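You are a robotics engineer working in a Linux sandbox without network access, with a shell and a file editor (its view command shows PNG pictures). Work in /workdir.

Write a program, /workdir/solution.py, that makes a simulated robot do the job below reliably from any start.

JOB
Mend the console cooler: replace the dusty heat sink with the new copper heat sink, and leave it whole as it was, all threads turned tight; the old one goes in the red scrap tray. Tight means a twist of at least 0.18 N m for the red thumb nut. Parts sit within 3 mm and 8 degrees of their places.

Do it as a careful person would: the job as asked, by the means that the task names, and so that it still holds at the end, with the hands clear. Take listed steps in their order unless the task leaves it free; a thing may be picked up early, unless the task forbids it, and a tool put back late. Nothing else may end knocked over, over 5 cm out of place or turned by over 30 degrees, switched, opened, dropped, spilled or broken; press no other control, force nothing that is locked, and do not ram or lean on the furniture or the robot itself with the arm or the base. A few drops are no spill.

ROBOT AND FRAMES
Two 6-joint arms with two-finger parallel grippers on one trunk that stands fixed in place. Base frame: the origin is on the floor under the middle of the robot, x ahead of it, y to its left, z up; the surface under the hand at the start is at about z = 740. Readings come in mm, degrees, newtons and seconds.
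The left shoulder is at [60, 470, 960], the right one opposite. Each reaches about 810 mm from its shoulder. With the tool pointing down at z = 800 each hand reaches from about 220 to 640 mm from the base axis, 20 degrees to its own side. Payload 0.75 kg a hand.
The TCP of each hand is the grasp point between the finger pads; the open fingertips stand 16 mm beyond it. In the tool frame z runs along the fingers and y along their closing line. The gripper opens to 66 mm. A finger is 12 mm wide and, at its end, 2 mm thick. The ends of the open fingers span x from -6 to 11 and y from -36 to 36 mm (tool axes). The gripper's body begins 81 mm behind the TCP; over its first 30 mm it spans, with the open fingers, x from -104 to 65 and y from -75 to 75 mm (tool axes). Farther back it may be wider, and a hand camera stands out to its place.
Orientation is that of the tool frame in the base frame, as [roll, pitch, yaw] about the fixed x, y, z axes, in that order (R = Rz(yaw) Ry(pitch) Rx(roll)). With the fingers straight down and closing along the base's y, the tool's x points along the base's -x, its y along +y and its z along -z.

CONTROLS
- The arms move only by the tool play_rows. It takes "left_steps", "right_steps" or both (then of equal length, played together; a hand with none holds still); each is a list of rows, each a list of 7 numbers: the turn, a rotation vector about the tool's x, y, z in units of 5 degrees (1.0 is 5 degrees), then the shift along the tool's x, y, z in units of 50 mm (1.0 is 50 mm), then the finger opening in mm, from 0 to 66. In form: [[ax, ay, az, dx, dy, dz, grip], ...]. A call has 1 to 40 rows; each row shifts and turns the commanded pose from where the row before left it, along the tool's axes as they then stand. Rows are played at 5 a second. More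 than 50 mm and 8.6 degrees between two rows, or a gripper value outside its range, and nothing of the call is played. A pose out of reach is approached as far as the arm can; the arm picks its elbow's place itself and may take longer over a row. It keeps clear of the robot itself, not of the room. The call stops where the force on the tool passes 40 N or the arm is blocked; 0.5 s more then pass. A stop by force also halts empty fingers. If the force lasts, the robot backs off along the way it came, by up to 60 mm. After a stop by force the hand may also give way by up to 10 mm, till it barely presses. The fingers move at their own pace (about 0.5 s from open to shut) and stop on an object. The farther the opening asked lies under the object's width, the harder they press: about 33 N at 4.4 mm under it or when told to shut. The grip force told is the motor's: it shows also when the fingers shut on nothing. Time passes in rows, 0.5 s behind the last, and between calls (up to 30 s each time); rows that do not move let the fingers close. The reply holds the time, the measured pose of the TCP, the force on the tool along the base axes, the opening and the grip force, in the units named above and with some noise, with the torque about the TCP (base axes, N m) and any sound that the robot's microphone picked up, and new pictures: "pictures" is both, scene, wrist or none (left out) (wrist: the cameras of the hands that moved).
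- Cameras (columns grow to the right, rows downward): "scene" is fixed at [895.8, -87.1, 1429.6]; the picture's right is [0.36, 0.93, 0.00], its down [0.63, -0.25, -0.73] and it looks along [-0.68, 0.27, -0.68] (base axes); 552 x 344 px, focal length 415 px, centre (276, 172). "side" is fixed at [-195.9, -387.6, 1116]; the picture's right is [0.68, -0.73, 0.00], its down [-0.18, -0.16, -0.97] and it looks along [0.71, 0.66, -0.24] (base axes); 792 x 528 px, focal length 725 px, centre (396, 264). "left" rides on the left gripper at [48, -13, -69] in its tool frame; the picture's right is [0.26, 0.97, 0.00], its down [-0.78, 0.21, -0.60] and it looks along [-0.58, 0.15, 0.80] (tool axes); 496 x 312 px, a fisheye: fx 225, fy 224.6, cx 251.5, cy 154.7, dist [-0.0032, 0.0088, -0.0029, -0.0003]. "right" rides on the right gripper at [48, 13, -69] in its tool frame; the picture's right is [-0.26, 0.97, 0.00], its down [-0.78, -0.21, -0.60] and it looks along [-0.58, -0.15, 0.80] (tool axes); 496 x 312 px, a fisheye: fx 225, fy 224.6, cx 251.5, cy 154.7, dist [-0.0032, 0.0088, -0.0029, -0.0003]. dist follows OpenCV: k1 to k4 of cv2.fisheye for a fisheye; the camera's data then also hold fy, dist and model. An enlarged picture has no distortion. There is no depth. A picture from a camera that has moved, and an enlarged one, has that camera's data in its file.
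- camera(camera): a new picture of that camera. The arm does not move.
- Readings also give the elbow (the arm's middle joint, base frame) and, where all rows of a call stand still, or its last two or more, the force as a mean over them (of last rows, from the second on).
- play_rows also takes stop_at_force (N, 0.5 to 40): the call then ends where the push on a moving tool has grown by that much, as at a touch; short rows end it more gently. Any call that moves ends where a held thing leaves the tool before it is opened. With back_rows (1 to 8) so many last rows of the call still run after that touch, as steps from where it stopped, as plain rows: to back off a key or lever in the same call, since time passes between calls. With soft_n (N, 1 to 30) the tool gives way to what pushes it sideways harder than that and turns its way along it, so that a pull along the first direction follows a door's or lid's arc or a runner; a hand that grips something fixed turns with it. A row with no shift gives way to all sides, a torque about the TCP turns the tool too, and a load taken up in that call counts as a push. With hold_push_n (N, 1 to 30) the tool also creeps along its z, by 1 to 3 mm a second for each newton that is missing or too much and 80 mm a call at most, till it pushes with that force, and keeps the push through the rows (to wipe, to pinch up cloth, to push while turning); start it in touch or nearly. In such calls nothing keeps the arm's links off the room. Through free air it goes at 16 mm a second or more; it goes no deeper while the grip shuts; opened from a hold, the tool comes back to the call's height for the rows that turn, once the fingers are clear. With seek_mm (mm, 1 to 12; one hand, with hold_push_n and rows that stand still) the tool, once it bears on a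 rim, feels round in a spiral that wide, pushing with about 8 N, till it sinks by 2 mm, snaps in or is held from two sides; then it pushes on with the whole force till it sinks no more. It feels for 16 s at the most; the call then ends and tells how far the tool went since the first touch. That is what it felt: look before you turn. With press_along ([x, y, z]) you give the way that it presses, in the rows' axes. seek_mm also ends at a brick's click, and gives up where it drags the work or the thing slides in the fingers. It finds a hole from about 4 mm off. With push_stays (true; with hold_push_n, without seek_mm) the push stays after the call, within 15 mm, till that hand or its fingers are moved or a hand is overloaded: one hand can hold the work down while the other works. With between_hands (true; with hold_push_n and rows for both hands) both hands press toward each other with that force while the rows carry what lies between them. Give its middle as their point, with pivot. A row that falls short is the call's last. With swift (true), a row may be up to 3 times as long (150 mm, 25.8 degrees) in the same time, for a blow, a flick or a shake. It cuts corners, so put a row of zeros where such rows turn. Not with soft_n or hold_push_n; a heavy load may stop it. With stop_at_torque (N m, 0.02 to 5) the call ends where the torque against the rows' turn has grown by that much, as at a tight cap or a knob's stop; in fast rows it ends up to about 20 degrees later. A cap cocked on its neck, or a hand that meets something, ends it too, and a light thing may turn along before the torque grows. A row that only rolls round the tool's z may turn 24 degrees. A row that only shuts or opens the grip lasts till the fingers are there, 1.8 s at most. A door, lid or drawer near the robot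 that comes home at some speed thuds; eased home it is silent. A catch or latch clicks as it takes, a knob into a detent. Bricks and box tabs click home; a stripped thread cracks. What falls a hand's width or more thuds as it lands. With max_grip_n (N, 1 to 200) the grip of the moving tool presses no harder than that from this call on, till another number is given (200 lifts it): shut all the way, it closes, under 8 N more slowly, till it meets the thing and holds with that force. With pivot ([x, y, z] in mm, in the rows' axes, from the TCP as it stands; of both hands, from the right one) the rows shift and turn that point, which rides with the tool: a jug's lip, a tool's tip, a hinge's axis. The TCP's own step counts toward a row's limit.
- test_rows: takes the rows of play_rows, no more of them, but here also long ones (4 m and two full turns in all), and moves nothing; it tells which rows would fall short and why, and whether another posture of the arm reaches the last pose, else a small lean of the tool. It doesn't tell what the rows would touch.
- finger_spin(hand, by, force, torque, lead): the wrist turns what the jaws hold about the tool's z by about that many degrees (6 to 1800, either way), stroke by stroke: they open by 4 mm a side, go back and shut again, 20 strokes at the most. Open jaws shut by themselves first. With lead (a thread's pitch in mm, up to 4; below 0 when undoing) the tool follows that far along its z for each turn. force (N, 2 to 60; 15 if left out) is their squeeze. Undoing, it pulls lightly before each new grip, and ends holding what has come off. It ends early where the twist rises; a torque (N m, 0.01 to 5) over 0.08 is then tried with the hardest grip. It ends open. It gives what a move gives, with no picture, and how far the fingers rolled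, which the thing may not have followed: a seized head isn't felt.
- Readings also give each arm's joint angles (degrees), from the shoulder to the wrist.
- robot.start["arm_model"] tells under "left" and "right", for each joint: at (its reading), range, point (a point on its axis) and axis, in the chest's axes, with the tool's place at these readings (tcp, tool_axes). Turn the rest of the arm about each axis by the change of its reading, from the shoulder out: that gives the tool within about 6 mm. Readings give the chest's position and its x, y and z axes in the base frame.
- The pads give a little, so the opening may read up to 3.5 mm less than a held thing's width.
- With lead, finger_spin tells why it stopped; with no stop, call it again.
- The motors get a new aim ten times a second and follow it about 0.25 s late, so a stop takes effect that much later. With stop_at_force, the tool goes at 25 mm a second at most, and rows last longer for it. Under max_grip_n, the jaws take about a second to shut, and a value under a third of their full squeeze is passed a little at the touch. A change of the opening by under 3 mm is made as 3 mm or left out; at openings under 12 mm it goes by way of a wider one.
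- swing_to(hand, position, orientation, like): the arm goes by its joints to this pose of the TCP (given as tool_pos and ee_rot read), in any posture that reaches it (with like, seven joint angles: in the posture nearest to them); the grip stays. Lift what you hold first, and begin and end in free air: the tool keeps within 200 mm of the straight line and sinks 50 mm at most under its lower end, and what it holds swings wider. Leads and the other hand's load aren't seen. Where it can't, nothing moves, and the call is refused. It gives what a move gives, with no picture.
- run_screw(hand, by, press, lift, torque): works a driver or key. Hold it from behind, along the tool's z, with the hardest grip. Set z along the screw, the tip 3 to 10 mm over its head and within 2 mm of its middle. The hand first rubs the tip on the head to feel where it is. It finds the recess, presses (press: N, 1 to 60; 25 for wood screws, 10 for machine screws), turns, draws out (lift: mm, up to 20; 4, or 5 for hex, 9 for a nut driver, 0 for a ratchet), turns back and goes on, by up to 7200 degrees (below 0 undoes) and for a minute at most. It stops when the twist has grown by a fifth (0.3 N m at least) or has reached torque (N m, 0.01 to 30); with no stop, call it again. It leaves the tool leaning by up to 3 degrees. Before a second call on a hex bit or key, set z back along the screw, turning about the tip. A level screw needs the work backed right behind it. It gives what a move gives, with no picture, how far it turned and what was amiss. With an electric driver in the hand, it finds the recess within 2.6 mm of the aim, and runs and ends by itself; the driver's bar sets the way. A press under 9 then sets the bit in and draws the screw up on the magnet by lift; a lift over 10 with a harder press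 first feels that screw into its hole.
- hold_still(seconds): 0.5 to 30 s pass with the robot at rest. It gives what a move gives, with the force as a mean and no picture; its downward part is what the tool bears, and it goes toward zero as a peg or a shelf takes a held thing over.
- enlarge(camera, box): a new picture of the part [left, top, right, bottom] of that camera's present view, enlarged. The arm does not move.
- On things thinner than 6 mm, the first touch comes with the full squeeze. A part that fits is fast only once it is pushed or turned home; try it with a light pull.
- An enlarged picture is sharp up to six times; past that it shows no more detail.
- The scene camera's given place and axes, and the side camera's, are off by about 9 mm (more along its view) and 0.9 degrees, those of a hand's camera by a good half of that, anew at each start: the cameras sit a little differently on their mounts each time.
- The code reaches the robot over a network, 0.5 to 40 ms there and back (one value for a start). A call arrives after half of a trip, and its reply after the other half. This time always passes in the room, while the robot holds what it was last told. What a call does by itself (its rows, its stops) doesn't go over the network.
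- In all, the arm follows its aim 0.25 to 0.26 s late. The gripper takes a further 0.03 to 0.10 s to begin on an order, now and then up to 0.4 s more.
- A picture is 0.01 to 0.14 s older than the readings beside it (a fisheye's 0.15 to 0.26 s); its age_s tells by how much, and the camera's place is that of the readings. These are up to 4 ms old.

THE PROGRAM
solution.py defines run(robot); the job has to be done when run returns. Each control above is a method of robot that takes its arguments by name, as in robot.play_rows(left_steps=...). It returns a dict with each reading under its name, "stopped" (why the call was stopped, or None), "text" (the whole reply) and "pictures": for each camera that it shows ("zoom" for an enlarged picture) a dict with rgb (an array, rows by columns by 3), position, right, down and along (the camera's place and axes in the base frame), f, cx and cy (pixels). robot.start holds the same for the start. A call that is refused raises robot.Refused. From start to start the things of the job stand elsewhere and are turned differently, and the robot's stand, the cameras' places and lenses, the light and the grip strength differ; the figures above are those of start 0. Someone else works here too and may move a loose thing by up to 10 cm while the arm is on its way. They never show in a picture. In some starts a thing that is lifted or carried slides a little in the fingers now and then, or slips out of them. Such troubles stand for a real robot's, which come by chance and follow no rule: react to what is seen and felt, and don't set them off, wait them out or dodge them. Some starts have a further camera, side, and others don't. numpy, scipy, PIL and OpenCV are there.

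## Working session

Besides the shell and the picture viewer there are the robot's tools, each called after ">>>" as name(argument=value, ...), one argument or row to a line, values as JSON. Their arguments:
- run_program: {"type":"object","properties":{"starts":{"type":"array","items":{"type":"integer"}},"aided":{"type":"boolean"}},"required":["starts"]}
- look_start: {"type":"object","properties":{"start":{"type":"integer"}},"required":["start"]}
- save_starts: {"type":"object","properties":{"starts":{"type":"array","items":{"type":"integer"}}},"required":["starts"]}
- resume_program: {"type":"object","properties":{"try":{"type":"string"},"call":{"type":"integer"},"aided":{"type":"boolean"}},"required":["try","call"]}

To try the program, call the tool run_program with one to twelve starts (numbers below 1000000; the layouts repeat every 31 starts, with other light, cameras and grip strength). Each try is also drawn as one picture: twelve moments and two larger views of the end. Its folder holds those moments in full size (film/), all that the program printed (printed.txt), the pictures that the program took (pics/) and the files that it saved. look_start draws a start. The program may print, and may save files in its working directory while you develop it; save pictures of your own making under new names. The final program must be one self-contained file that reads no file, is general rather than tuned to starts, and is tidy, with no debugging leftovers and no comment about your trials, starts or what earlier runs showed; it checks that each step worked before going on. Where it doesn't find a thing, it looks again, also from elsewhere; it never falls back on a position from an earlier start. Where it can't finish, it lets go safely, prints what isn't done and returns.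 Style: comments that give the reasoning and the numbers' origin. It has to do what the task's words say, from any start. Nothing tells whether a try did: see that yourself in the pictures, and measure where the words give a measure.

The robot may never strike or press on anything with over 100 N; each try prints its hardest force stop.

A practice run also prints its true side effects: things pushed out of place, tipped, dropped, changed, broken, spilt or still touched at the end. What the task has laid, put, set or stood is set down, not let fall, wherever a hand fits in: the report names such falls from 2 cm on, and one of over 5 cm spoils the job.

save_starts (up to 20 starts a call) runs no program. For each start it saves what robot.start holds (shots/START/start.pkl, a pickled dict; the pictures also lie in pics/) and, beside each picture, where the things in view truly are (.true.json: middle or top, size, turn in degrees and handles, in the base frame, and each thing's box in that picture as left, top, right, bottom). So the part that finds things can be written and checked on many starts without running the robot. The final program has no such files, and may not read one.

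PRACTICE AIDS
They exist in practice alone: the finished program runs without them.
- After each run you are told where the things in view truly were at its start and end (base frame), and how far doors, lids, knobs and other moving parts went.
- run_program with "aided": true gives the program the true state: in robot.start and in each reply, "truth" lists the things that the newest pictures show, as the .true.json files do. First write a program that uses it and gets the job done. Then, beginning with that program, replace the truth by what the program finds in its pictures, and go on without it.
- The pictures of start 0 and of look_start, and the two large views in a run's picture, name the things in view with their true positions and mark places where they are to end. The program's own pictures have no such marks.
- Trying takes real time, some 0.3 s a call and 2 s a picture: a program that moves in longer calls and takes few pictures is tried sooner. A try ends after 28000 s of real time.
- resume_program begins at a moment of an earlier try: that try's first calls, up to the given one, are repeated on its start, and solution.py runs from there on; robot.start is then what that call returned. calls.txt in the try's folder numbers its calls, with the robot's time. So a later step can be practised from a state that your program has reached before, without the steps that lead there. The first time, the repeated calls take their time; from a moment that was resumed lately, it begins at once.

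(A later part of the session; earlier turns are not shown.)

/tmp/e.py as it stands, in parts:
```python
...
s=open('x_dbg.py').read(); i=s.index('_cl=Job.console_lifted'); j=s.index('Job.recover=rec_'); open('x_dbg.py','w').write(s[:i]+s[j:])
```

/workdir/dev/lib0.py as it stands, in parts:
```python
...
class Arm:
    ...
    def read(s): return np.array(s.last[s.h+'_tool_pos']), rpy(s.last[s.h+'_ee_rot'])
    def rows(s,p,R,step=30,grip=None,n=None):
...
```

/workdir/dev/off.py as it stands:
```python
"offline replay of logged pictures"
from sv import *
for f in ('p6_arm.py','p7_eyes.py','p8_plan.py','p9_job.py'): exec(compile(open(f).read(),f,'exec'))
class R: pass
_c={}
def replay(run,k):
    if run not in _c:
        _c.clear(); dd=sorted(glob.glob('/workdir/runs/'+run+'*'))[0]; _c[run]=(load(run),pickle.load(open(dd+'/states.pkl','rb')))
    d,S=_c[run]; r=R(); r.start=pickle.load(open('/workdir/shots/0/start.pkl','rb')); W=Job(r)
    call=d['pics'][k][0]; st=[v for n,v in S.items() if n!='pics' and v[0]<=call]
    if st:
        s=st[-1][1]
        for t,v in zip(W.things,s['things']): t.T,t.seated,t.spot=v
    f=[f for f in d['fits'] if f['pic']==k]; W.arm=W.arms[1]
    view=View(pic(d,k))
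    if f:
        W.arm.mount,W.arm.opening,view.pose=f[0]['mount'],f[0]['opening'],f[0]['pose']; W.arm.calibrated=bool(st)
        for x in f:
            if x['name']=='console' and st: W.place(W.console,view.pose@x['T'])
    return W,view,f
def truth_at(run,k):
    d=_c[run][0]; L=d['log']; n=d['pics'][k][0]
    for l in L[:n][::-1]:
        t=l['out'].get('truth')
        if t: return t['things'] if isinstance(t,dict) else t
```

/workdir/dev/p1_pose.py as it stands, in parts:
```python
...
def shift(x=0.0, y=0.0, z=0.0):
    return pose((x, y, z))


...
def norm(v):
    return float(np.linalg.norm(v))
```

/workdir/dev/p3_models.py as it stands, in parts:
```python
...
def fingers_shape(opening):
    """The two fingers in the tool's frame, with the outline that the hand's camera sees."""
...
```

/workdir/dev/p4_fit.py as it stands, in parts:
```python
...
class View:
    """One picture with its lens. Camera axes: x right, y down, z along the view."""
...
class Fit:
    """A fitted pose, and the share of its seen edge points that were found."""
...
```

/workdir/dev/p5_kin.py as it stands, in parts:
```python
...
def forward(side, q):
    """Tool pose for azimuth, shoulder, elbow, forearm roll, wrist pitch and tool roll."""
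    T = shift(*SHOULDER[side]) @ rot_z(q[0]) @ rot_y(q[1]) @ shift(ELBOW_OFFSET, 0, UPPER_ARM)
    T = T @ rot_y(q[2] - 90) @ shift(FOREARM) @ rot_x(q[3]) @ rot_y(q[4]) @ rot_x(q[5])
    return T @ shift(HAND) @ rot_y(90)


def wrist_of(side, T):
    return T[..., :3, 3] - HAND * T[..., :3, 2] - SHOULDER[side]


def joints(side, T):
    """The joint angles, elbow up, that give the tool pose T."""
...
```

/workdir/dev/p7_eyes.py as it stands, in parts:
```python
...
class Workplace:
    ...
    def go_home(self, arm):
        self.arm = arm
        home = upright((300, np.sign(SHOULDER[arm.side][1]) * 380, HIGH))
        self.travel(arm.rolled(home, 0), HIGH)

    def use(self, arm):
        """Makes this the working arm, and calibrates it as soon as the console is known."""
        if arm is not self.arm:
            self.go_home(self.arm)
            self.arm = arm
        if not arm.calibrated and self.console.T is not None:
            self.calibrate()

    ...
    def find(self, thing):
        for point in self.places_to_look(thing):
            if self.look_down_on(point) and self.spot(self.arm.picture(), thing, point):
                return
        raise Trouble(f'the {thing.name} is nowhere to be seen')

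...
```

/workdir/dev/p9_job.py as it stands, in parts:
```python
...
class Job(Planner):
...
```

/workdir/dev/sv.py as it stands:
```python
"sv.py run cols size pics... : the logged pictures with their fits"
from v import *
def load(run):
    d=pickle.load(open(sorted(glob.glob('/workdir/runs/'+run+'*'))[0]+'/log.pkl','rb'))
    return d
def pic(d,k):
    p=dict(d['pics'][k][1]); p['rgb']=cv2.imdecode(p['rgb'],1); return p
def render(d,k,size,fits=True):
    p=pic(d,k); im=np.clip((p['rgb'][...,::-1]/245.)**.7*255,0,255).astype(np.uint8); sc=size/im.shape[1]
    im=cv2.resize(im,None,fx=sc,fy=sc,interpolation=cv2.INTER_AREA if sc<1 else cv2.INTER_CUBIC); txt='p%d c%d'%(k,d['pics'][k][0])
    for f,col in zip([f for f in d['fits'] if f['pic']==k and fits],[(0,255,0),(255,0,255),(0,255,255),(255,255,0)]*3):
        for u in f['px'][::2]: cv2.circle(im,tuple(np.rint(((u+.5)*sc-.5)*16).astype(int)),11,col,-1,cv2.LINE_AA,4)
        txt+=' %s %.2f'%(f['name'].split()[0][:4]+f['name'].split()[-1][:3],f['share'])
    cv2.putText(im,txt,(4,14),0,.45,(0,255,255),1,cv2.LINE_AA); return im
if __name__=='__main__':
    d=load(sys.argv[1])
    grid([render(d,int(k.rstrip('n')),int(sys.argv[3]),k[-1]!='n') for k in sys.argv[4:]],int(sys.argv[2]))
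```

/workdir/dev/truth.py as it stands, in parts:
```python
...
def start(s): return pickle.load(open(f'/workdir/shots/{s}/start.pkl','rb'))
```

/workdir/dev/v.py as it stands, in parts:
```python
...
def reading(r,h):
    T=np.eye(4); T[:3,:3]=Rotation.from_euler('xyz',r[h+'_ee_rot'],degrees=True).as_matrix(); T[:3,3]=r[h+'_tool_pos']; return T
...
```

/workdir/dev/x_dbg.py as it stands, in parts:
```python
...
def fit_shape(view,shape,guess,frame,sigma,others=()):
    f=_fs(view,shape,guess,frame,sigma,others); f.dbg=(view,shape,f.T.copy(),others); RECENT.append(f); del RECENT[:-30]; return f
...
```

```bash
cd /workdir/dev; awk '$1>=45 && $1<=125' ../runs/036_start32/log.txt | grep -v "stops so far" | cut -c1-170; echo; awk '$1>=745 && $1<=850' ../runs/036_start31/log.txt | grep -v "stops so far" | cut -c1-170
```

```text
  45    81   cand p15 copper heat sink [('0.04', 291, -326), ('0.03', 330, -342), ('0.02', 479, -525)]
  48    85   cand p16 copper heat sink [('0.30', 288, -313), ('0.10', 276, -273), ('0.06', 305, -352)]
  50    88   fit p17 copper heat sink 0.93 1024 moved [ 2.7 -6.2 -1.2 -0.5 -0.3 90. ]
  50    88 STEP take off the first thumb nut
  53    98   fit p18 console 0.85 657 moved [ 0.  -0.3 -0.4 -0.2 -0.1 -0. ]
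  58   103   grip 26.3 32.8 [-6.0, -6.7, -0.1] [434.9 -89.  857.7]
  59   107   rolled to -166 26.3 [-0.3, 0.2, -0.08] [4.7, 4.7, 0.3] [434.9 -89.1 858.5]
  62   112   fit p19 console 0.85 596 moved [ 0.   0.1 -0.1  0.  -0.   0. ]
  62   112   fit p19 first thumb nut 0.58 214 moved [ 0.3 -0.1 -0.3  0.1  0.   0. ]
  62   112   rise 1.0 -> 0.9
  63   114   grip 26.6 10.0 [-6.4, -5.6, -0.8] [434.8 -88.7 859.3]
  64   118   rolled to -166 26.6 [0.0, -0.17, -0.01] [-3.8, -2.8, 0.1] [434.8 -89.  860.3]
  67   123   fit p20 console 0.86 601 moved [-0.2 -0.1  0.1  0.   0.1 -0. ]
  67   123   fit p20 first thumb nut 0.61 214 moved [ 0.3 -0.4 -0.2 -0.2  0.   0. ]
  67   123   rise 2.1 -> 1.8
  69   126   grip 26.6 9.7 [-7.0, -6.6, 0.3] [434.3 -89.7 858.2]
  70   129   rolled to -165 26.6 [0.14, -0.1, -0.05] [-3.8, -2.9, -2.7] [434.2 -89.3 859.2]
  73   135   fit p21 console 0.86 595 moved [ 0.1  0.2 -0.1 -0.  -0.1  0.1]
  73   135   fit p21 first thumb nut 0.58 214 moved [ 0.1 -0.3 -0.  -0.1  0.  -0. ]
  73   135   rise 3.2 -> 2.8
  76   138   grip 26.6 9.9 [3.0, 3.0, 2.7] [434.7 -89.2 859.9]
  77   141   rolled to -165 26.6 [0.08, -0.21, -0.02] [-1.4, -1.3, 2.1] [434.6 -88.9 860.6]
  80   146   fit p22 console 0.86 594 moved [ 0.  -0.1  0.1 -0.   0.  -0. ]
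  80   146   fit p22 first thumb nut 0.60 214 moved [ 0.5 -0.4 -0.7 -0.  -0.   0. ]
  80   146   rise 3.4 -> 3.7
  81   149   grip 26.6 9.5 [1.3, 3.1, 0.0] [434.8 -89.1 861.2]
  82   152   rolled to -165 26.6 [0.06, -0.2, -0.02] [-2.6, -1.0, 1.5] [434.9 -88.9 861.9]
  85   157   fit p23 console 0.86 599 moved [-0.1  0.2  0.1  0.  -0.   0.1]
  85   157   fit p23 first thumb nut 0.60 213 moved [-0.2 -0.3  0.2  0.1  0.  -0. ]
  85   157   rise 5.3 -> 4.6
  90   162   grip 26.6 9.3 [4.6, 5.9, 1.0] [436.7 -85.4 867.5]
  91   165    TEXT stopped in row 9 (right hand): the held thing left the tool; the commanded pose is now the measured one ['stopped in row 9 (right hand): the held thing
  91   165 RECOVER the fingers slid off the first thumb nut | console 407 -111 801 y-135 t0; copper 290 -320 768 y-74 t0; collar 411 -115 813 y-135 t0; fan 411 -114 822 y
  93   168   lift miss [-0.9 -1.1  1.1] [0.9, 1.2, -4.8] 12.0
  97   177   fit p24 console 0.44 688 moved [-6.1  5.2  0.2  0.1 -0.3  4.8]
  97   177   fit p24 console 0.73 641 moved [-14.8   4.5  -0.1   0.1  -0.    4.8]
 102   184   grip 27.4 9.3 [2.8, 2.3, -0.8] [446.8 -79.5 861.7]
 103   187   rolled to -165 27.4 [-0.21, 0.07, -0.03] [-0.6, -1.3, -0.7] [446.9 -79.6 862.6]
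 106   192   fit p25 console 0.84 583 moved [-0.1  0.2 -0.  -0.   0.  -0. ]
 106   192   fit p25 first thumb nut 0.62 213 moved [ 0.3 -0.2  0.1 -0.   0.   0. ]
 106   192   rise 6.1 -> 5.5
 108   195   grip 27.4 10.1 [-1.9, -2.0, 0.4] [446.9 -79.3 862.3]
 109   198   rolled to -165 27.4 [-0.02, -0.03, -0.01] [-0.3, -0.5, 0.2] [447.  -79.7 862.7]
 112   203   fit p26 console 0.84 585 moved [-0.  -0.2  0.  -0.1 -0.  -0. ]
 112   203   fit p26 first thumb nut 0.56 214 moved [ 0.7 -0.1 -0.5  0.1  0.   0. ]
 112   203   rise 5.8 -> 5.9
 113   205   plan first thumb nut right lean 0 [ 315. -580.  740.] 42 True
 117   213   fit p27 console 0.87 351 moved [-0.2  0.1 -0.1  0.1  0.1 -0. ]
 121   217   lower None 2:1.2(0.5,0.4)3 0:1.3(-0.1,-0.1)-1
 122   219   grip 26.6 18.6 [-4.6, -4.0, -0.6] [447.7 -78.9 866. ]
 123   220   lift miss [0.8 0.5 0.8] [-1.4, 0.0, -5.3] 26.6
 124   221   lift miss [-1.  -1.2 -2.4] [12.3, 12.2, -2.5] 26.6
 125   222   lift miss [-0.5 -0.4  0. ] [1.6, 1.0, -5.5] 26.6

 747  1052   fit p94 console 0.88 510 moved [ 0.1 -0.   0.2 -0.  -0.1  0.1]
 747  1052   fit p94 second thumb nut 0.57 212 moved [ 0.2 -0.4  0.1 -0.  -0.1  0. ]
 747  1052   rise 3.2 -> 2.6
 752  1057   grip 26.7 10.2 [-2.8, 3.3, -1.1] [383.5  57.3 860.8]
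 753  1061   rolled to 164 26.7 [-0.08, -0.11, 0.01] [-0.5, 0.3, 0.2] [383.5  57.4 860.4]
 756  1066   fit p95 console 0.88 508 moved [ 0.1  0.1 -0.2  0.  -0.   0. ]
 756  1066   fit p95 second thumb nut 0.58 212 moved [ 0.4  0.   0.8  0.  -0.  -0. ]
 756  1066   rise 2.9 -> 1.9
 761  1071   grip 26.7 9.8 [-0.9, -1.1, 0.4] [383.3  58.  858.9]
 762  1074   rolled to 164 26.7 [-0.29, -0.02, 0.07] [-0.4, -0.3, -0.5] [383.2  57.8 858.7]
 765  1079   fit p96 console 0.88 503 moved [-0.2  0.1  0.1 -0.   0.   0. ]
 765  1079   fit p96 second thumb nut 0.55 212 moved [ 0.5 -0.2  0.1 -0.  -0.1  0. ]
 765  1079   rise 1.6 -> 1.0
 770  1084   grip 26.7 9.8 [-2.5, 2.7, 0.0] [383.3  58.3 859.6]
 771  1088    TEXT stopped in row 14 (left hand): the held thing left the tool; the commanded pose is now the measured one ['stopped in row 14 (left hand): the held thing
 771  1088 RECOVER the fingers slid off the second thumb nut | console 361 105 801 y-89 t0; copper 366 105 787 y91 t0; collar 367 105 813 y-89 t0; fan 367 105 822 y-89 t0
 773  1090   lift miss [-0.9  1.9 -5.2] [-0.7, -1.6, -6.0] 24.0
 778  1103   fit p97 console 0.85 591 moved [-1.9 -7.2 -0.3 -0.   0.  -3.4]
 785  1110   grip 26.7 9.8 [1.6, -1.7, 0.4] [373.8  58.6 860.6]
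 786  1113    TEXT stopped in row 5 (left hand): the held thing left the tool; the commanded pose is now the measured one ['stopped in row 5 (left hand): the held thing l
 786  1113 RECOVER the fingers slid off the second thumb nut | console 361 105 801 y-89 t0; copper 366 105 787 y91 t0; collar 366 105 813 y-89 t0; fan 367 105 822 y-89 t0
 788  1116   lift miss [ 1.  -1.1 -1.1] [-0.8, -0.5, -4.8] 24.3
 792  1122   fit p98 console 0.88 605 moved [ 0.1 -0.9  0.   0.   0.  -0.2]
 797  1128   grip 27.3 9.9 [-2.5, 4.8, 0.5] [372.6  59.1 857.7]
 798  1132   rolled to 166 20.8 [0.12, -0.04, 0.06] [1.4, -2.7, -3.9] [370.2  53.9 859.5]
 801  1136   fit p99 console 0.23 528 moved [-3.3 -1.  -0.3 -0.2  0.1  2.4]
 801  1136   fit p99 console 0.35 612 moved [-23.   -9.    0.8   0.2   0.4   6.3]
 801  1136 RECOVER the console is not where it was | console 359 67 801 y-82 t0; copper 364 67 787 y97 t0; collar 365 67 813 y-83 t0; fan 365 67 822 y-82 t0; bar 364 68 8
 802  1139   lift miss [ 0.5  0.1 -0.9] [0.1, -0.6, -5.9] 35.9
 806  1148   cand p100 console [('0.08', 365, 64), ('0.04', 548, 244), ('0.04', 515, 61)]
 808  1149   fit p101 console 0.79 923 moved [   3.9   -5.8    0.6    0.2    0.2 -179.9]
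 811  1159   fit p102 console 0.88 590 moved [ 0.6 -0.1 -0.8 -0.1 -0.2 -0.1]
 819  1167   grip 27.0 9.9 [-1.3, 0.5, 0.0] [376.9  21.8 858.3]
 820  1171   rolled to 165 27.5 [0.12, 0.03, 0.09] [-0.6, 0.0, -1.0] [376.4  20.3 860. ]
 823  1176   fit p103 console 0.86 523 moved [-0.  -1.   0.1 -0.   0.  -0.5]
 823  1176   fit p103 second thumb nut 0.56 211 moved [ 0.7  0.1  1.2  0.1 -0.   0. ]
 823  1176   rise 1.7 -> 0.5
 825  1179   grip 27.3 9.5 [3.9, -8.1, 0.7] [376.1  20.4 859.2]
 826  1182    TEXT stopped in row 7 (left hand): the held thing left the tool; the commanded pose is now the measured one ['stopped in row 7 (left hand): the held thing l
 826  1182 RECOVER the fingers slid off the second thumb nut | console 365 58 801 y-79 t0; copper 370 58 787 y101 t0; collar 371 58 813 y-79 t0; fan 371 58 822 y-78 t0; b
 828  1184   lift miss [-0.2  0.2 -0.1] [1.2, -1.0, -5.8] 11.9
 832  1192   fit p104 console 0.52 612 moved [0.4 5.2 0.1 0.  0.1 4.3]
 840  1201   grip 27.0 9.9 [0.3, 0.6, 0.0] [383.8  20.9 857.9]
 841  1204    TEXT stopped in row 5 (left hand): the held thing left the tool; the commanded pose is now the measured one ['stopped in row 5 (left hand): the held thing l
 841  1204 RECOVER the fingers slid off the second thumb nut | console 357 60 801 y-82 t0; copper 362 60 787 y98 t0; collar 363 60 813 y-82 t0; fan 363 60 822 y-82 t0; ba
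 843  1207   lift miss [-0.2 -0.5  1.2] [0.4, -1.3, -6.3] 11.9
 847  1213   fit p105 console 0.63 574 moved [ 5.6 -3.7 -0.4  0.1  0.  -3.4]
```

```bash
cd /workdir/dev; cat > nz.py <<'E'
"nz.py runs: noted rise of the nuts against the true one"
import sys,pickle,glob,numpy as np
for run in sys.argv[1:]:
    d=sorted(glob.glob('/workdir/runs/'+run+'*'))[0]; L=pickle.load(open(d+'/log.pkl','rb'))['log']; print(run); row=[]
    for l in open(d+'/log.txt'):
        w=l.split()
        if 'STEP' in l and w[0].isdigit():
            if row: print('  ',' '.join(row))
            row=[' '.join(w[3:])[:22]] if 'nut' in l else []; which=l
        if len(w)>2 and w[2]=='rise' and row:
            n=int(w[0]); t=[x['out']['truth'] for x in L[:n] if x['out'].get('truth')][-1]; t=t['things'] if isinstance(t,dict) else t
            o=[x['out'] for x in L[:n] if 'left_tool_pos' in x['out']][-1]; p=min((o['left_tool_pos'],o['right_tool_pos']),key=lambda p:p[2])
            nut=min((x for x in t if 'nut' in x['name']),key=lambda x:np.hypot(x['centre'][0]-p[0],x['centre'][1]-p[1]))
            row.append('%s>%s[%.1f]'%(w[3],w[5],nut['centre'][2]-846.5))
    if row: print('  ',' '.join(row))
E
python3 nz.py 036_start{31,32,6,8,25} 035_start{2,5,11,18,19}; cat ser.py; python3 ser.py 036_start32 84 91
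```

```text
036_start31
   take off the first thu 0.8>0.9[0.5] 1.8>1.8[1.5] 3.0>2.8[2.5] 3.6>3.7[3.5] 3.4>4.4[4.5] 4.5>5.3[5.5] 6.1>5.9[5.5]
   take off the second th 0.5>0.9[0.5] 2.2>1.8[1.5] 2.9>2.8[2.5] 3.7>3.7[3.5] 4.5>4.6[4.5] 5.4>5.5[5.5] 6.4>5.9[5.5]
   screw on the first thu 5.0>5.0[5.5] 5.6>4.4[4.5] 2.7>3.5[3.5] 2.4>2.6[2.5] 2.2>1.7[1.5] 0.6>0.8[0.5] 0.1>0.0[-0.5]
   screw on the second th 6.5>5.3[4.5] 5.3>4.4[3.5] 3.7>3.5[3.5] 3.2>2.6[2.5] 2.9>1.9[1.5] 1.6>1.0[0.5] 1.7>0.5[-0.5] 1.2>0.2[-0.5] 1.3>0.3[-0.5] 1.3>0.3[-0.5] 1.1>0.1[-0.5] 1.3>0.2[-0.5] 1.2>0.2[-0.5] 0.8>0.0[-0.5]
   tighten the thumb nuts 0.1>0.0[-0.5] -0.1>-0.0[-0.5] 1.0>0.0[-0.5]
036_start32
   take off the first thu 1.0>0.9[0.5] 2.1>1.8[1.5] 3.2>2.8[2.5] 3.4>3.7[3.5] 5.3>4.6[4.5] 6.1>5.5[5.5] 5.8>5.9[5.5]
   take off the second th 0.8>0.9[0.5] 1.3>1.8[1.5] 2.1>2.8[2.5] 3.3>3.7[3.5] 4.6>4.6[4.5] 5.1>5.5[5.5] 6.0>5.9[5.5]
   screw on the first thu 5.7>5.0[5.5] 5.5>4.4[4.5] 4.0>3.5[3.5] 3.6>2.6[2.5] 2.6>1.7[1.5] 1.5>0.8[0.5] 0.8>0.0[-0.5]
   screw on the second th 4.5>5.0[4.5] 3.7>4.1[3.5] 2.7>3.1[3.5] 1.5>2.2[2.5] 0.9>1.3[1.5] 0.2>0.4[0.5] -0.6>0.0[-0.5]
   tighten the thumb nuts -0.5>0.0[-0.5] 0.3>0.0[-0.5] 0.2>0.0[-0.5] 1.0>0.0[-0.5]
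036_start6
   take off the first thu 0.8>0.9[0.5] 2.2>1.8[1.5] 2.7>2.8[2.5] 4.7>3.7[3.5] 5.1>4.6[4.5] 6.2>5.5[5.5] 6.5>5.9[5.5]
   take off the second th 0.7>0.9[0.5] 1.5>1.8[1.5] 2.7>2.8[2.5] 3.3>3.7[3.5] 4.2>4.6[4.5] 5.6>5.5[5.5] 5.7>5.9[5.5]
   screw on the first thu 5.4>5.0[4.5] 4.9>4.1[4.5] 4.5>3.4[3.5] 3.4>2.5[2.5] 2.4>1.5[1.5] 1.4>0.6[0.5] 0.1>0.0[-0.5]
   screw on the second th 5.3>5.0[5.5] 3.9>4.1[4.5] 3.6>3.1[3.5] 2.5>2.2[2.5] 1.9>1.3[1.5] 1.3>0.4[0.5] 0.1>0.0[0.5]
   tighten the thumb nuts 0.0>-0.0[-0.5] -0.3>0.0[-0.5] 0.4>0.0[-0.5] -0.2>0.0[-0.5] -0.2>0.0[-0.5] -0.5>-0.0[-0.5]
036_start8
   take off the first thu 0.4>0.9[0.5] 2.2>1.8[1.5] 2.8>2.8[2.5] 4.0>3.7[3.5] 4.6>4.6[4.5] 5.5>5.5[5.5] 6.8>5.9[5.5]
   take off the second th 0.7>0.9[0.5] 1.4>1.8[1.5] 2.5>2.8[2.5] 2.9>3.7[3.5] 4.6>4.6[4.5] 5.3>5.5[5.5] 5.8>5.9[5.5]
   screw on the first thu 5.8>5.0[5.5] 4.7>4.1[4.5] 4.2>3.2[3.5] 3.2>2.3[2.5] 1.7>1.4[1.5] 0.6>0.5[0.5] 0.7>0.0[-0.5]
   screw on the second th 4.7>5.0[5.5] 4.0>4.1[4.5] 3.1>3.1[3.5] 2.2>2.2[2.5] 0.8>1.3[1.5] 0.0>0.4[0.5] -0.5>0.0[0.5]
   tighten the thumb nuts -0.4>0.0[-0.5] 0.2>-0.0[-0.5] 0.0>0.0[-0.5] 0.7>0.0[-0.5] -0.3>0.0[-0.5] 0.5>-0.0[-0.5]
036_start25
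   take off the first thu 1.2>0.9[0.5] 2.5>1.8[1.5] 2.8>2.8[2.5] 3.8>3.7[3.5] 5.1>4.6[4.5] 6.0>5.5[5.5] 6.2>5.9[5.5]
   take off the second th 0.6>0.9[0.5] 1.2>1.8[1.5] 2.7>2.8[2.5] 3.3>3.7[3.5] 4.7>4.6[4.5] 5.7>5.5[5.5] 6.0>5.9[5.5]
   screw on the first thu 5.2>5.0[4.5] 3.9>4.1[3.5] 3.8>3.1[3.5] 3.0>2.2[2.5] 1.8>1.3[1.5] 0.6>0.4[0.5] -0.1>0.0[-0.5]
   screw on the second th 4.8>5.0[5.5] 3.4>4.1[4.5] 2.9>3.1[3.5] 1.6>2.2[2.5] 0.6>1.3[1.5] 0.1>0.4[0.5] -0.4>0.0[0.5]
   tighten the thumb nuts -0.6>0.0[-0.5] -1.0>-0.0[-0.5] -0.5>0.0[-0.5] 0.8>0.0[-0.5] 0.3>0.0[-0.5] 0.4>0.0[-0.5]
035_start2
   take off the first thu 0.8>0.9[0.5] 1.8>1.8[1.5] 3.6>2.8[2.5] 4.2>3.7[3.5] 4.3>4.6[4.5] 4.9>5.5[5.5] 6.2>5.9[5.5]
   take off the second th 0.1>0.9[0.5] 1.0>1.8[1.5] 1.2>2.4[2.5] 3.0>3.3[3.5] 3.5>4.2[4.5] 4.6>5.1[5.5] 5.1>5.9[5.5] 5.6>5.9[5.5]
   screw on the first thu 4.9>5.3[5.5] 3.6>4.3[4.5] 3.2>3.4[3.5] 2.8>2.5[2.5] 1.4>1.6[1.5] 0.7>0.7[0.5] -0.3>0.0[-0.5]
   screw on the second th 4.8>4.8[5.5] 4.1>3.9[4.5] 2.8>3.0[3.5] 1.9>2.1[2.5] 1.3>1.2[1.5] 0.3>0.2[0.5] 0.2>0.0[0.5]
   tighten the thumb nuts 1.0>0.1[0.5] -0.4>-0.0[-0.5] 0.3>0.0[-0.5] -0.5>-0.0[-0.5] -0.1>0.0[-0.5] -0.4>0.0[-0.5] 0.0>-0.0[-0.5] -0.3>0.0[-0.5]
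035_start5
   take off the first thu 0.3>0.9[0.5] 2.3>1.8[1.5] 3.1>2.8[2.5] 3.2>3.7[3.5] 4.6>4.6[4.5] 5.3>5.5[5.5] 6.4>5.9[5.5]
   take off the second th 0.7>0.9[0.5] 1.4>1.8[1.5] 2.5>2.8[2.5] 3.1>3.7[3.5] 4.7>4.6[4.5] 5.3>5.5[5.5] 5.7>5.9[5.5]
   screw on the first thu 5.8>5.5[5.5] 4.4>4.5[4.5] 4.0>3.6[3.5] 2.5>2.7[2.5] 2.3>1.8[1.5] 1.0>0.9[0.5] 0.2>0.0[-0.5]
   screw on the second th 5.1>5.0[4.5] 3.5>4.1[3.5] 3.2>3.1[3.5] 2.1>2.2[2.5] 1.1>1.3[1.5] 0.1>0.4[0.5] 0.1>0.0[0.5]
   tighten the thumb nuts 0.2>0.0[-0.5] 0.3>0.0[-0.5] 0.6>0.0[-0.5] 0.4>0.0[-0.5]
035_start11
   take off the first thu 0.2>0.9[0.5] 1.6>1.8[1.5] 2.7>2.8[2.5] 3.3>3.7[3.5] 3.9>4.6[4.5] 5.5>5.5[5.5] 5.9>5.9[5.5]
   take off the second th 0.9>0.9[0.5] 1.8>1.8[1.5] 2.6>2.8[2.5] 3.4>3.7[3.5] 4.5>4.6[4.5] 5.0>5.5[5.5] 6.1>5.9[5.5]
   screw on the first thu 4.5>4.3[4.5] 3.5>3.4[3.5] 2.8>2.5[3.5] 2.3>1.6[2.5] 0.7>0.7[1.5] 0.3>0.0[0.5]
   screw on the second th 5.9>4.9[5.5] 5.3>4.3[4.5] 4.6>3.5[3.5] 3.4>2.6[3.5] 2.3>1.7[2.5] 1.4>0.8[1.5] 0.4>0.0[0.5]
   tighten the thumb nuts 1.4>0.3[0.5] 0.4>0.0[0.5] 0.7>0.0[0.5] 0.1>0.0[0.5] 1.3>0.2[-0.5] -0.2>0.0[0.5] 0.1>0.0[-0.5] 0.0>0.0[-0.5] -0.3>0.0[-0.5] -0.4>-0.0[-0.5] -0.8>0.0[-0.5]
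035_start18
   take off the first thu 1.0>0.9[0.5] 2.2>1.8[1.5] 2.7>2.8[2.5] 3.5>3.7[3.5] 4.3>4.6[4.5] 4.7>5.5[5.5] 5.8>5.9[5.5]
   take off the second th 3.0>1.6[0.5] 2.8>2.6[1.5] 3.3>3.5[2.5] 5.1>4.4[3.5] 5.8>5.3[4.5] 6.9>5.9[5.5] 5.8>5.4[5.5] 5.6>5.9[5.5]
   screw on the first thu 4.2>4.9[4.5] 3.7>4.0[4.5] 2.9>3.1[3.5] 2.0>2.2[2.5] 0.8>1.3[1.5] 0.3>0.3[0.5] 0.0>0.0[-0.5]
   screw on the second th 6.6>5.5[4.5] 5.4>4.6[4.5] 4.5>3.7[3.5] 3.3>2.7[2.5] 2.4>1.8[1.5] 2.1>1.1[0.5] 1.3>0.3[0.5] 0.1>0.0[-0.5]
   tighten the thumb nuts -0.4>0.0[-0.5] -0.2>-0.0[-0.5] 0.1>0.0[-0.5] -0.4>0.0[-0.5] 0.6>0.0[-0.5]
035_start19
   take off the first thu 0.8>0.9[0.5] 2.4>1.8[1.5] 2.4>2.8[2.5] 2.8>3.7[3.5] 4.2>4.6[4.5] 5.7>5.5[5.5] 6.1>5.9[5.5]
   take off the second th 1.0>0.9[0.5] 1.9>1.8[1.5] 2.7>2.8[2.5] 3.7>3.7[3.5] 4.0>4.6[4.5] 5.1>5.5[5.5] 6.4>5.9[5.5]
   screw on the first thu 5.7>5.2[5.5] 3.5>4.3[4.5] 2.9>3.3[3.5] 2.1>2.4[2.5] 1.2>1.5[1.5] 0.2>0.6[0.5] -0.6>0.0[-0.5]
   screw on the second th 5.9>5.0[5.5] 4.6>4.0[4.5] 3.7>3.1[3.5] 2.1>2.2[2.5] 2.3>1.4[1.5] 1.2>0.4[0.5] 0.6>0.0[0.5]
   tighten the thumb nuts -0.0>-0.0[-0.5] -0.1>0.0[-0.5] -0.0>0.0[-0.5] -0.5>0.0[-0.5] 1.0>0.1[-0.5]
import pickle,numpy as np,glob,sys
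def series(run,a=0,b=10**6):
    L=pickle.load(open(sorted(glob.glob('/workdir/runs/'+run+'*'))[0]+'/log.pkl','rb'))['log']
    last={}
    for i,l in list(enumerate(L))[a:b]:
        t=l['out'].get('truth')
        if not t: continue
        t=t['things'] if isinstance(t,dict) else t
        c=[x for x in t if x['name'].startswith('open games')]
        if not c: continue
        c=c[0]
        row=[]
        for x in t:
            if 'nut' in x['name'] and 840<x['centre'][2]<856:
                k=int(np.sign((x['centre'][0]-c['centre'][0])*np.cos(np.radians(c['yaw']))+(x['centre'][1]-c['centre'][1])*np.sin(np.radians(c['yaw']))))
                row.append('n%d y%d c%d f%d'%(k,int((x['yaw']-c['yaw'])%360),x['centre'][2],x['foot_top_z'][0]))
            if 'bar' in x['name']:
                row.append('bar %d %d-%d t%d'%(x['centre'][2],*x['foot_top_z'],x['tilt']))
        if row!=last: print(i,' | '.join(row)); last=row
series(sys.argv[1],*map(int,sys.argv[2:]))
84 bar 834 830-839 t0 | n-1 y217 c851 f843 | n1 y0 c846 f839
89 bar 834 830-839 t0 | n-1 y216 c851 f843 | n1 y0 c846 f839
90 bar 834 830-839 t0 | n-1 y346 c851 f844 | n1 y0 c846 f839
```

```bash
cd /workdir/dev; cat > tr.py <<'E'
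"tr.py run from to: calls with readings"
from off import *
d=load(sys.argv[1]); L=d['log']; dd=sorted(glob.glob('/workdir/runs/'+sys.argv[1]+'*'))[0]; S=pickle.load(open(dd+'/states.pkl','rb'))
a,b=int(sys.argv[2]),int(sys.argv[3]); st=[v for n,v in S.items() if n!='pics' and v[0]<=b][-1][1]; side='left'
for i in range(a-1,b):
    l=L[i]; o=l['out']
    if l['call']!='play_rows': print(i+1,l['call']); continue
    side='left' if 'left_steps' in l['args'] else 'right'; rows=np.array(l['args'][side+'_steps']); z=st['arms'][side=='right'][0]
    q=joints(side,reading(o,side)); T=forward(side,q+z)
    print(i+1,side[0],len(rows),'sum',(rows[:,3:6].sum(0)*50).round(1),(rows[:,:3].sum(0)*5).round(1),'g',rows[-1,6],'| at',T[:3,3].round(1),'q',q.round(1),'F',o[side+'_force'],'w%.0f'%norm(wrist_of(side,reading(o,side))),o[side+'_opening'],(o['stopped'] or '')[:40])
E
python3 tr.py 036_start32 74 92
```

```text
74 r 1 sum [-0.4  1.  -4.7] [0.1 0.5 0.5] g 36.0 | at [435.4 -88.3 860.5] q [ 45.8  42.2  63.4  -0.8  74.7 165.9] F [6.6, 8.3, 0.6] w544 35.6 
75 r 1 sum [-0.4  0.1  0.1] [0.  0.  0.1] g 36.0 | at [435.  -89.1 859.4] q [ 45.7  42.1  63.8  -0.8  74.4 165.9] F [9.5, 10.0, -1.6] w543 35.6 
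76 r 3 sum [ 0.7 -1.   3.9] [-0.1 -0.5 -0.6] g 0.0 | at [434.7 -89.2 859.9] q [ 45.8  42.1  63.6  -0.9  74.7 165.9] F [3.0, 3.0, 2.7] w544 26.6 
77 r 14 sum [0. 0. 0.] [   0.   -0. -332.] g 0.0 | at [434.6 -88.9 860.6] q [  45.8   42.2   63.5   -0.9   74.9 -165.2] F [-1.4, -1.3, 2.1] w544 26.6 
78 r 16 sum [0. 0. 0.] [ -0.  -0. 332.] g 36.0 | at [435.  -88.5 860.3] q [ 45.8  42.1  63.6  -0.8  74.6 165.5] F [2.7, 2.3, -0.5] w544 35.6 
79 hold_still
80 enlarge
81 r 3 sum [ 0.5 -0.3 -1. ] [-0.   0.  -0.1] g 0.0 | at [434.8 -89.1 861.2] q [ 45.8  42.1  63.5  -1.   74.9 166. ] F [1.3, 3.1, 0.0] w544 26.6 
82 r 14 sum [ 0.  0. -0.] [  -0.     0.  -331.9] g 0.0 | at [434.9 -88.9 861.9] q [  45.8   42.1   63.4   -1.    75.  -165.2] F [-2.6, -1.0, 1.5] w544 26.6 
83 r 16 sum [-0.  0.  0.] [ -0.  -0. 332.] g 36.0 | at [435.7 -88.4 861.7] q [ 45.8  42.   63.5  -1.   74.7 165.9] F [-2.3, -2.4, -0.4] w544 35.6 
84 hold_still
85 enlarge
86 r 1 sum [-2.2  1.3 -5.3] [0.2 0.3 0.2] g 36.0 | at [434.6 -90.4 860. ] q [ 45.6  42.   63.8  -0.7  74.8 166.1] F [10.9, 10.8, -0.9] w543 35.6 
87 r 1 sum [ 7.5 -0.3 -7.3] [-0.8  1.5 -0.6] g 36.0 | at [436.7 -89.  861.4] q [ 45.6  42.   63.6  -0.9  74.4 166.1] F [1.9, 1.5, -3.7] w544 35.6 
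88 r 1 sum [-7.9 -3.9  5.2] [ 0.9 -1.8  0. ] g 36.0 | at [434.1 -90.3 860.7] q [ 45.7  41.9  63.9  -0.8  74.8 165.9] F [11.0, 11.5, -2.5] w543 35.6 
89 r 1 sum [ 7.9  2.2 -6.4] [-0.4  1.9  0.7] g 36.0 | at [437.4 -86.5 867.1] q [ 45.8  41.8  62.9  -0.8  74.8 166.5] F [-1.2, -2.1, -3.8] w545 35.6 
90 r 3 sum [-3.3  0.9  6.8] [ 0.1 -1.2  0. ] g 0.0 | at [436.7 -85.4 867.5] q [ 45.9  41.7  62.9  -0.7  74.8 166.3] F [4.6, 5.9, 1.0] w545 26.6 
91 r 15 sum [-0. -0.  0.] [  -0.    -0.  -332.3] g 0.0 | at [438.9 -94.3 869.8] q [ 45.2  41.2  63.4  -1.2  75.7 -16. ] F [-3.1, -2.9, 0.1] w544 0.0 stopped in row 9 (right hand): the held 
92 r 1 sum [0. 0. 0.] [0. 0. 0.] g 12.0 | at [438.9 -94.4 869.9] q [ 45.2  41.2  63.4  -1.2  75.7 -16. ] F [-2.4, -2.2, -1.2] w544 12.0 
```

```bash
cd /workdir/dev; cat > rp.py <<'E'
"replays a run's logged replies to the present code"
from off import *
class Replay:
    class Refused(Exception): pass
    def __init__(s,run):
        s.d=load(run); s.n=0; dd=sorted(glob.glob('/workdir/runs/'+run+'*'))[0]; S=pickle.load(open(dd+'/states.pkl','rb'))
        s.start=pickle.load(open('/workdir/shots/%d/start.pkl'%int(run.split('start')[1]),'rb')); s.pics={n:k for k,(n,p) in enumerate(s.d['pics'])}
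    def __getattr__(s,name):
        def g(**k):
            l=s.d['log'][s.n]; s.n+=1; assert l['call']==name,(s.n,l['call'],name); out=dict(l['out'])
            if s.n in s.pics: out['pictures']={'zoom' if name=='enlarge' else k['camera']:pic(s.d,s.pics[s.n])}
            return out
        return g
E
python3 - <<'E'
exec(open('rp.py').read())
r=Replay('036_start4'); W=Job(r); print(W.arms[0].mount[:3,3])
sf=Workplace.see_fingers
def f(s):
    m=sf(s); print('fingers',m[:3,3]); return m
Workplace.see_fingers=f
_ls=least_squares
def least_squares(f,x):
    r=_ls(f,x); print(r.x.round(1),np.abs(r.fun).max()); return r
for a in W.arms: W.go_home(a)
W.find(W.console); W.use(W.arm); print(W.arm.zeros,W.arm.mount[:3,3])
E
```

```text
[ 52.8  -12.39 -66.89]
fingers [ 42.52  -9.92 -69.14]
[ 1.68 -1.6   0.97 -4.    0.93 -3.83] [ 44.53 -12.59 -69.29]
```

```bash
cd /workdir/dev; python3 - <<'E'
exec(open('rp.py').read())
r=Replay('036_start4'); W=Job(r); a=W.arms[0]; print(a.mount.round(3))
d=r.d; L=d['log']; view=View(pic(d,3)); out=L[11]['out']; m2=inv(reading(out,'left'))@view.told; print(m2.round(3))
for m in (a.mount,m2):
  for op in (66,65.9):
    T=inv(m)
    for spread in (7,2):
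        fit=fit_shape(view,fingers_shape(op),T,T@shift(*m[:3,3]),[spread]*3+[.4]*3); T=fit.T; print(op,spread,'%.2f'%fit.share,inv(T)[:3,3])
rng=np.random.default_rng(0); old=[];new=[]
for t in range(60):
    g=inv(shift(*rng.normal(size=3)*2)@m2); T=g
    for spread in (7,2):
        fit=fit_shape(view,fingers_shape(66),T,np.eye(4),[spread]*3+[.4]*3); T=fit.T
    old.append(fit.share); best=Fit(g)
    for spread in (7,4,2):
        best=max((fit_shape(view,fingers_shape(66),shift(z=z)@best.T,np.eye(4),[spread]*3+[.5]*3) for z in (-spread,0,spread)),key=lambda f:f.share)
    new.append(best.share)
print(np.sort(old)[:12].round(2),np.sort(new)[:8].round(2))
E
```

```text
[[  0.26  -0.78  -0.58  52.8 ]
 [  0.97   0.21   0.15 -12.39]
 [  0.    -0.6    0.8  -66.89]
 [  0.     0.     0.     1.  ]]
[[  0.26  -0.78  -0.58  53.23]
 [  0.97   0.21   0.15 -13.83]
 [  0.    -0.6    0.8  -66.85]
 [  0.     0.     0.     1.  ]]
66 7 0.84 [ 42.55 -10.22 -68.98]
66 2 0.86 [ 42.52  -9.92 -69.14]
65.9 7 0.84 [ 42.49 -10.21 -68.81]
65.9 2 0.86 [ 42.46  -9.91 -68.97]
66 7 0.98 [ 44.45 -14.79 -76.47]
66 2 0.98 [ 44.4  -14.75 -76.54]
65.9 7 0.98 [ 44.38 -14.76 -76.31]
65.9 2 0.98 [ 44.33 -14.72 -76.38]
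[0.84 0.86 0.86 0.86 0.98 0.98 0.98 0.98 0.98 0.98 0.98 0.98] [0.98 0.98 0.98 0.98 0.98 0.98 0.98 0.98]
```

```bash
cd /workdir/dev; grep -E "STEP|plan|RECOVER|lower|TEXT" ../runs/036_start9/log.txt | grep -v "stops so far" | cut -c1-200 | sed -n '1,40p'; cat st.py
```

```text
   0     0 STEP look the workplace over
  46    78 STEP take off the first thumb nut
  97   173   plan first thumb nut left lean 0 [606. 331. 740.] 5 True
 105   186   lower None 2:3.0(-0.2,-0.6)4 0:-0.6(-0.4,-0.6)3
 117   203   lower 41.2 37:41.2(5.1,-2.9)3 29:46.9(8.8,-4.4)1
 117   203 RECOVER the first thumb nut did not land where the ground should be | console 376 65 801 y-82 t0; copper 484 -102 768 y-66 t0; collar 381 66 813 y-82 t0; fan 381 65 822 y-82 t0; bar 381 66 
 119   207   plan first thumb nut left lean 0 [600. 394. 740.] -85 True
 125   218   lower 40.9 37:40.9(4.7,-3.2)3 29:41.7(5.3,-4.6)-2
 125   218 RECOVER the first thumb nut did not land where the ground should be | console 376 65 801 y-82 t0; copper 484 -102 768 y-66 t0; collar 381 66 813 y-82 t0; fan 381 65 822 y-82 t0; bar 381 66 
 127   222   plan first thumb nut left lean 0 [536. 397. 740.] 5 True
 141   241   lower -2.1 37:38.3(1.8,-1.0)3 29:30.9(1.7,-1.0)4 21:22.2(1.6,-1.0)3 13:15.2(2.1,-0.8)3 5:6.3(1.8,-0.9)3 2:2.9(1.3,-0.9)2 -1:0.2(1.1,-0.8)4 -4:-2.0(1.2,-0.8)6 -7:-2.1(1.4,-0.8)9 -10:-0.9(1
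 143   245 STEP take off the second thumb nut
 194   340   plan second thumb nut left lean 0 [349. 420. 740.] -85 True
 202   353   lower None 2:1.9(0.2,0.1)4 0:1.7(-0.9,-1.2)-4
 224   379   lower -2.2 37:38.6(3.8,-0.9)3 29:31.7(3.8,-1.9)4 21:23.9(3.4,-1.1)4 13:15.7(4.4,-1.3)3 5:7.7(4.2,-1.8)4 2:4.5(4.2,-1.1)3 -1:2.1(4.7,-1.5)3 -4:-1.1(3.9,-0.9)6 -7:-2.2(4.1,-1.1)14 -10:-1.2(
 226   382 STEP take off the clamp bar
 226   382   plan clamp bar left lean 0 [354. 364. 740.] 5 True
 234   393   lower None 2:2.2(0.8,0.2)4 0:-1.1(0.2,-0.8)1
 253   417   lower -1.1 37:38.3(3.4,-0.7)4 29:30.6(3.4,-0.7)4 21:22.4(2.5,-0.5)3 13:14.1(2.6,-0.5)3 5:6.6(2.6,-0.2)4 2:3.6(2.8,-0.4)4 -1:0.7(2.6,-0.4)4 -4:-1.1(2.0,-0.3)11 -7:-1.0(2.1,-0.2)-4
 255   420 STEP take off the fan
 255   420   plan fan left lean 0 [464. 390. 740.] -85 True
 263   431   lower None 2:2.1(0.7,-0.5)2 0:-0.3(0.3,-0.1)3
 277   450   lower 25.3 37:40.7(6.6,-3.4)3 29:32.6(6.2,-3.1)3 21:25.3(6.6,-2.7)2 13:26.6(9.8,-3.7)-2
 277   450 RECOVER the fan did not land where the ground should be | console 376 65 801 y-82 t0; copper 484 -102 768 y-66 t0; collar 381 67 813 y-82 t0; fan 479 388 777 y-84 t2; bar 362 365 744 y6 t0;
 279   454   plan fan left lean 0 [587. 449. 740.] -85 True
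 285   462   lower 49.1 37:49.1(12.2,-3.4)-0 29:59.3(20.9,-5.4)1
 285   462 RECOVER the fan did not land where the ground should be | console 376 65 801 y-82 t0; copper 484 -102 768 y-66 t0; collar 381 67 813 y-82 t0; fan 612 446 810 y-85 t3; bar 362 365 744 y6 t0;
 287   465 RECOVER the left arm was stopped: None | console 376 65 801 y-82 t0; copper 484 -102 768 y-66 t0; collar 381 67 813 y-82 t0; fan 627 444 881 y-85 t3; bar 362 365 744 y6 t0; nut 545 396 747 
 289   468 RECOVER there is no place for the fan | console 376 65 801 y-82 t0; copper 484 -102 768 y-66 t0; collar 381 67 813 y-82 t0; fan 628 444 925 y-85 t6; bar 362 365 744 y6 t0; nut 545 396 747 y
 289   468 RECOVER there is no place for the fan | console 376 65 801 y-82 t0; copper 484 -102 768 y-66 t0; collar 381 67 813 y-82 t0; fan 628 444 925 y-85 t6; bar 362 365 744 y6 t0; nut 545 396 747 y
 289   468 RECOVER there is no place for the fan | console 376 65 801 y-82 t0; copper 484 -102 768 y-66 t0; collar 381 67 813 y-82 t0; fan 628 444 925 y-85 t6; bar 362 365 744 y6 t0; nut 545 396 747 y
 289   468 RECOVER there is no place for the fan | console 376 65 801 y-82 t0; copper 484 -102 768 y-66 t0; collar 381 67 813 y-82 t0; fan 628 444 925 y-85 t6; bar 362 365 744 y6 t0; nut 545 396 747 y
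 289   468 RECOVER there is no place for the fan | console 376 65 801 y-82 t0; copper 484 -102 768 y-66 t0; collar 381 67 813 y-82 t0; fan 628 444 925 y-85 t6; bar 362 365 744 y6 t0; nut 545 396 747 y
 289   468 RECOVER there is no place for the fan | console 376 65 801 y-82 t0; copper 484 -102 768 y-66 t0; collar 381 67 813 y-82 t0; fan 628 444 925 y-85 t6; bar 362 365 744 y6 t0; nut 545 396 747 y
    say('STEP',name); W.persist(*step)
    arm, grasp, place, last = self.plan(thing, goals and goals())
  File "solution.py", line 1876, in plan_
    o=_plan(W,t,g); say('  plan',t.name,o[0].side,'lean %.0f'%(180-tilt_of(o[1])),o[2][:3,3].round(),'%.0f'%yaw_of(o[2]),o[3]); return o
  File "solution.py", line 1358, in plan
"st.py runprefix...: share statistics and nut lift forces"
import sys,glob,re,collections,numpy as np
S=collections.defaultdict(list); N=[]; TW=[]
for d in sorted(sum([glob.glob('/workdir/runs/'+a+'*') for a in sys.argv[1:]],[])):
    try: L=open(d+'/log.txt').read().split('\n')
    except: continue
    step=''
    for i,l in enumerate(L):
        if 'STEP' in l: step=l.split('STEP')[1]
        m=re.search(r'(fit|held) p\d+ (.*?) (\d\.\d\d) (\d+)',l)
        if m: S[m[1]+' '+m[2].replace('first ','').replace('second ','')].append(float(m[3]))
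        if 'lifted' in l:
            r=[re.findall(r'-?\d+\.\d*',x.split('miss')[1]) for x in L[i-3:i-1] if 'miss' in x]
            N.append(d.split('start')[1]+':'+'/'.join(x[2]+'mm'+x[5]+'N' for x in r))
for k,v in sorted(S.items()):
    v=np.sort(v); print('%-24s'%k,len(v),'low',v[:8],'med',np.median(v))
print(*N,sep='  ')
```

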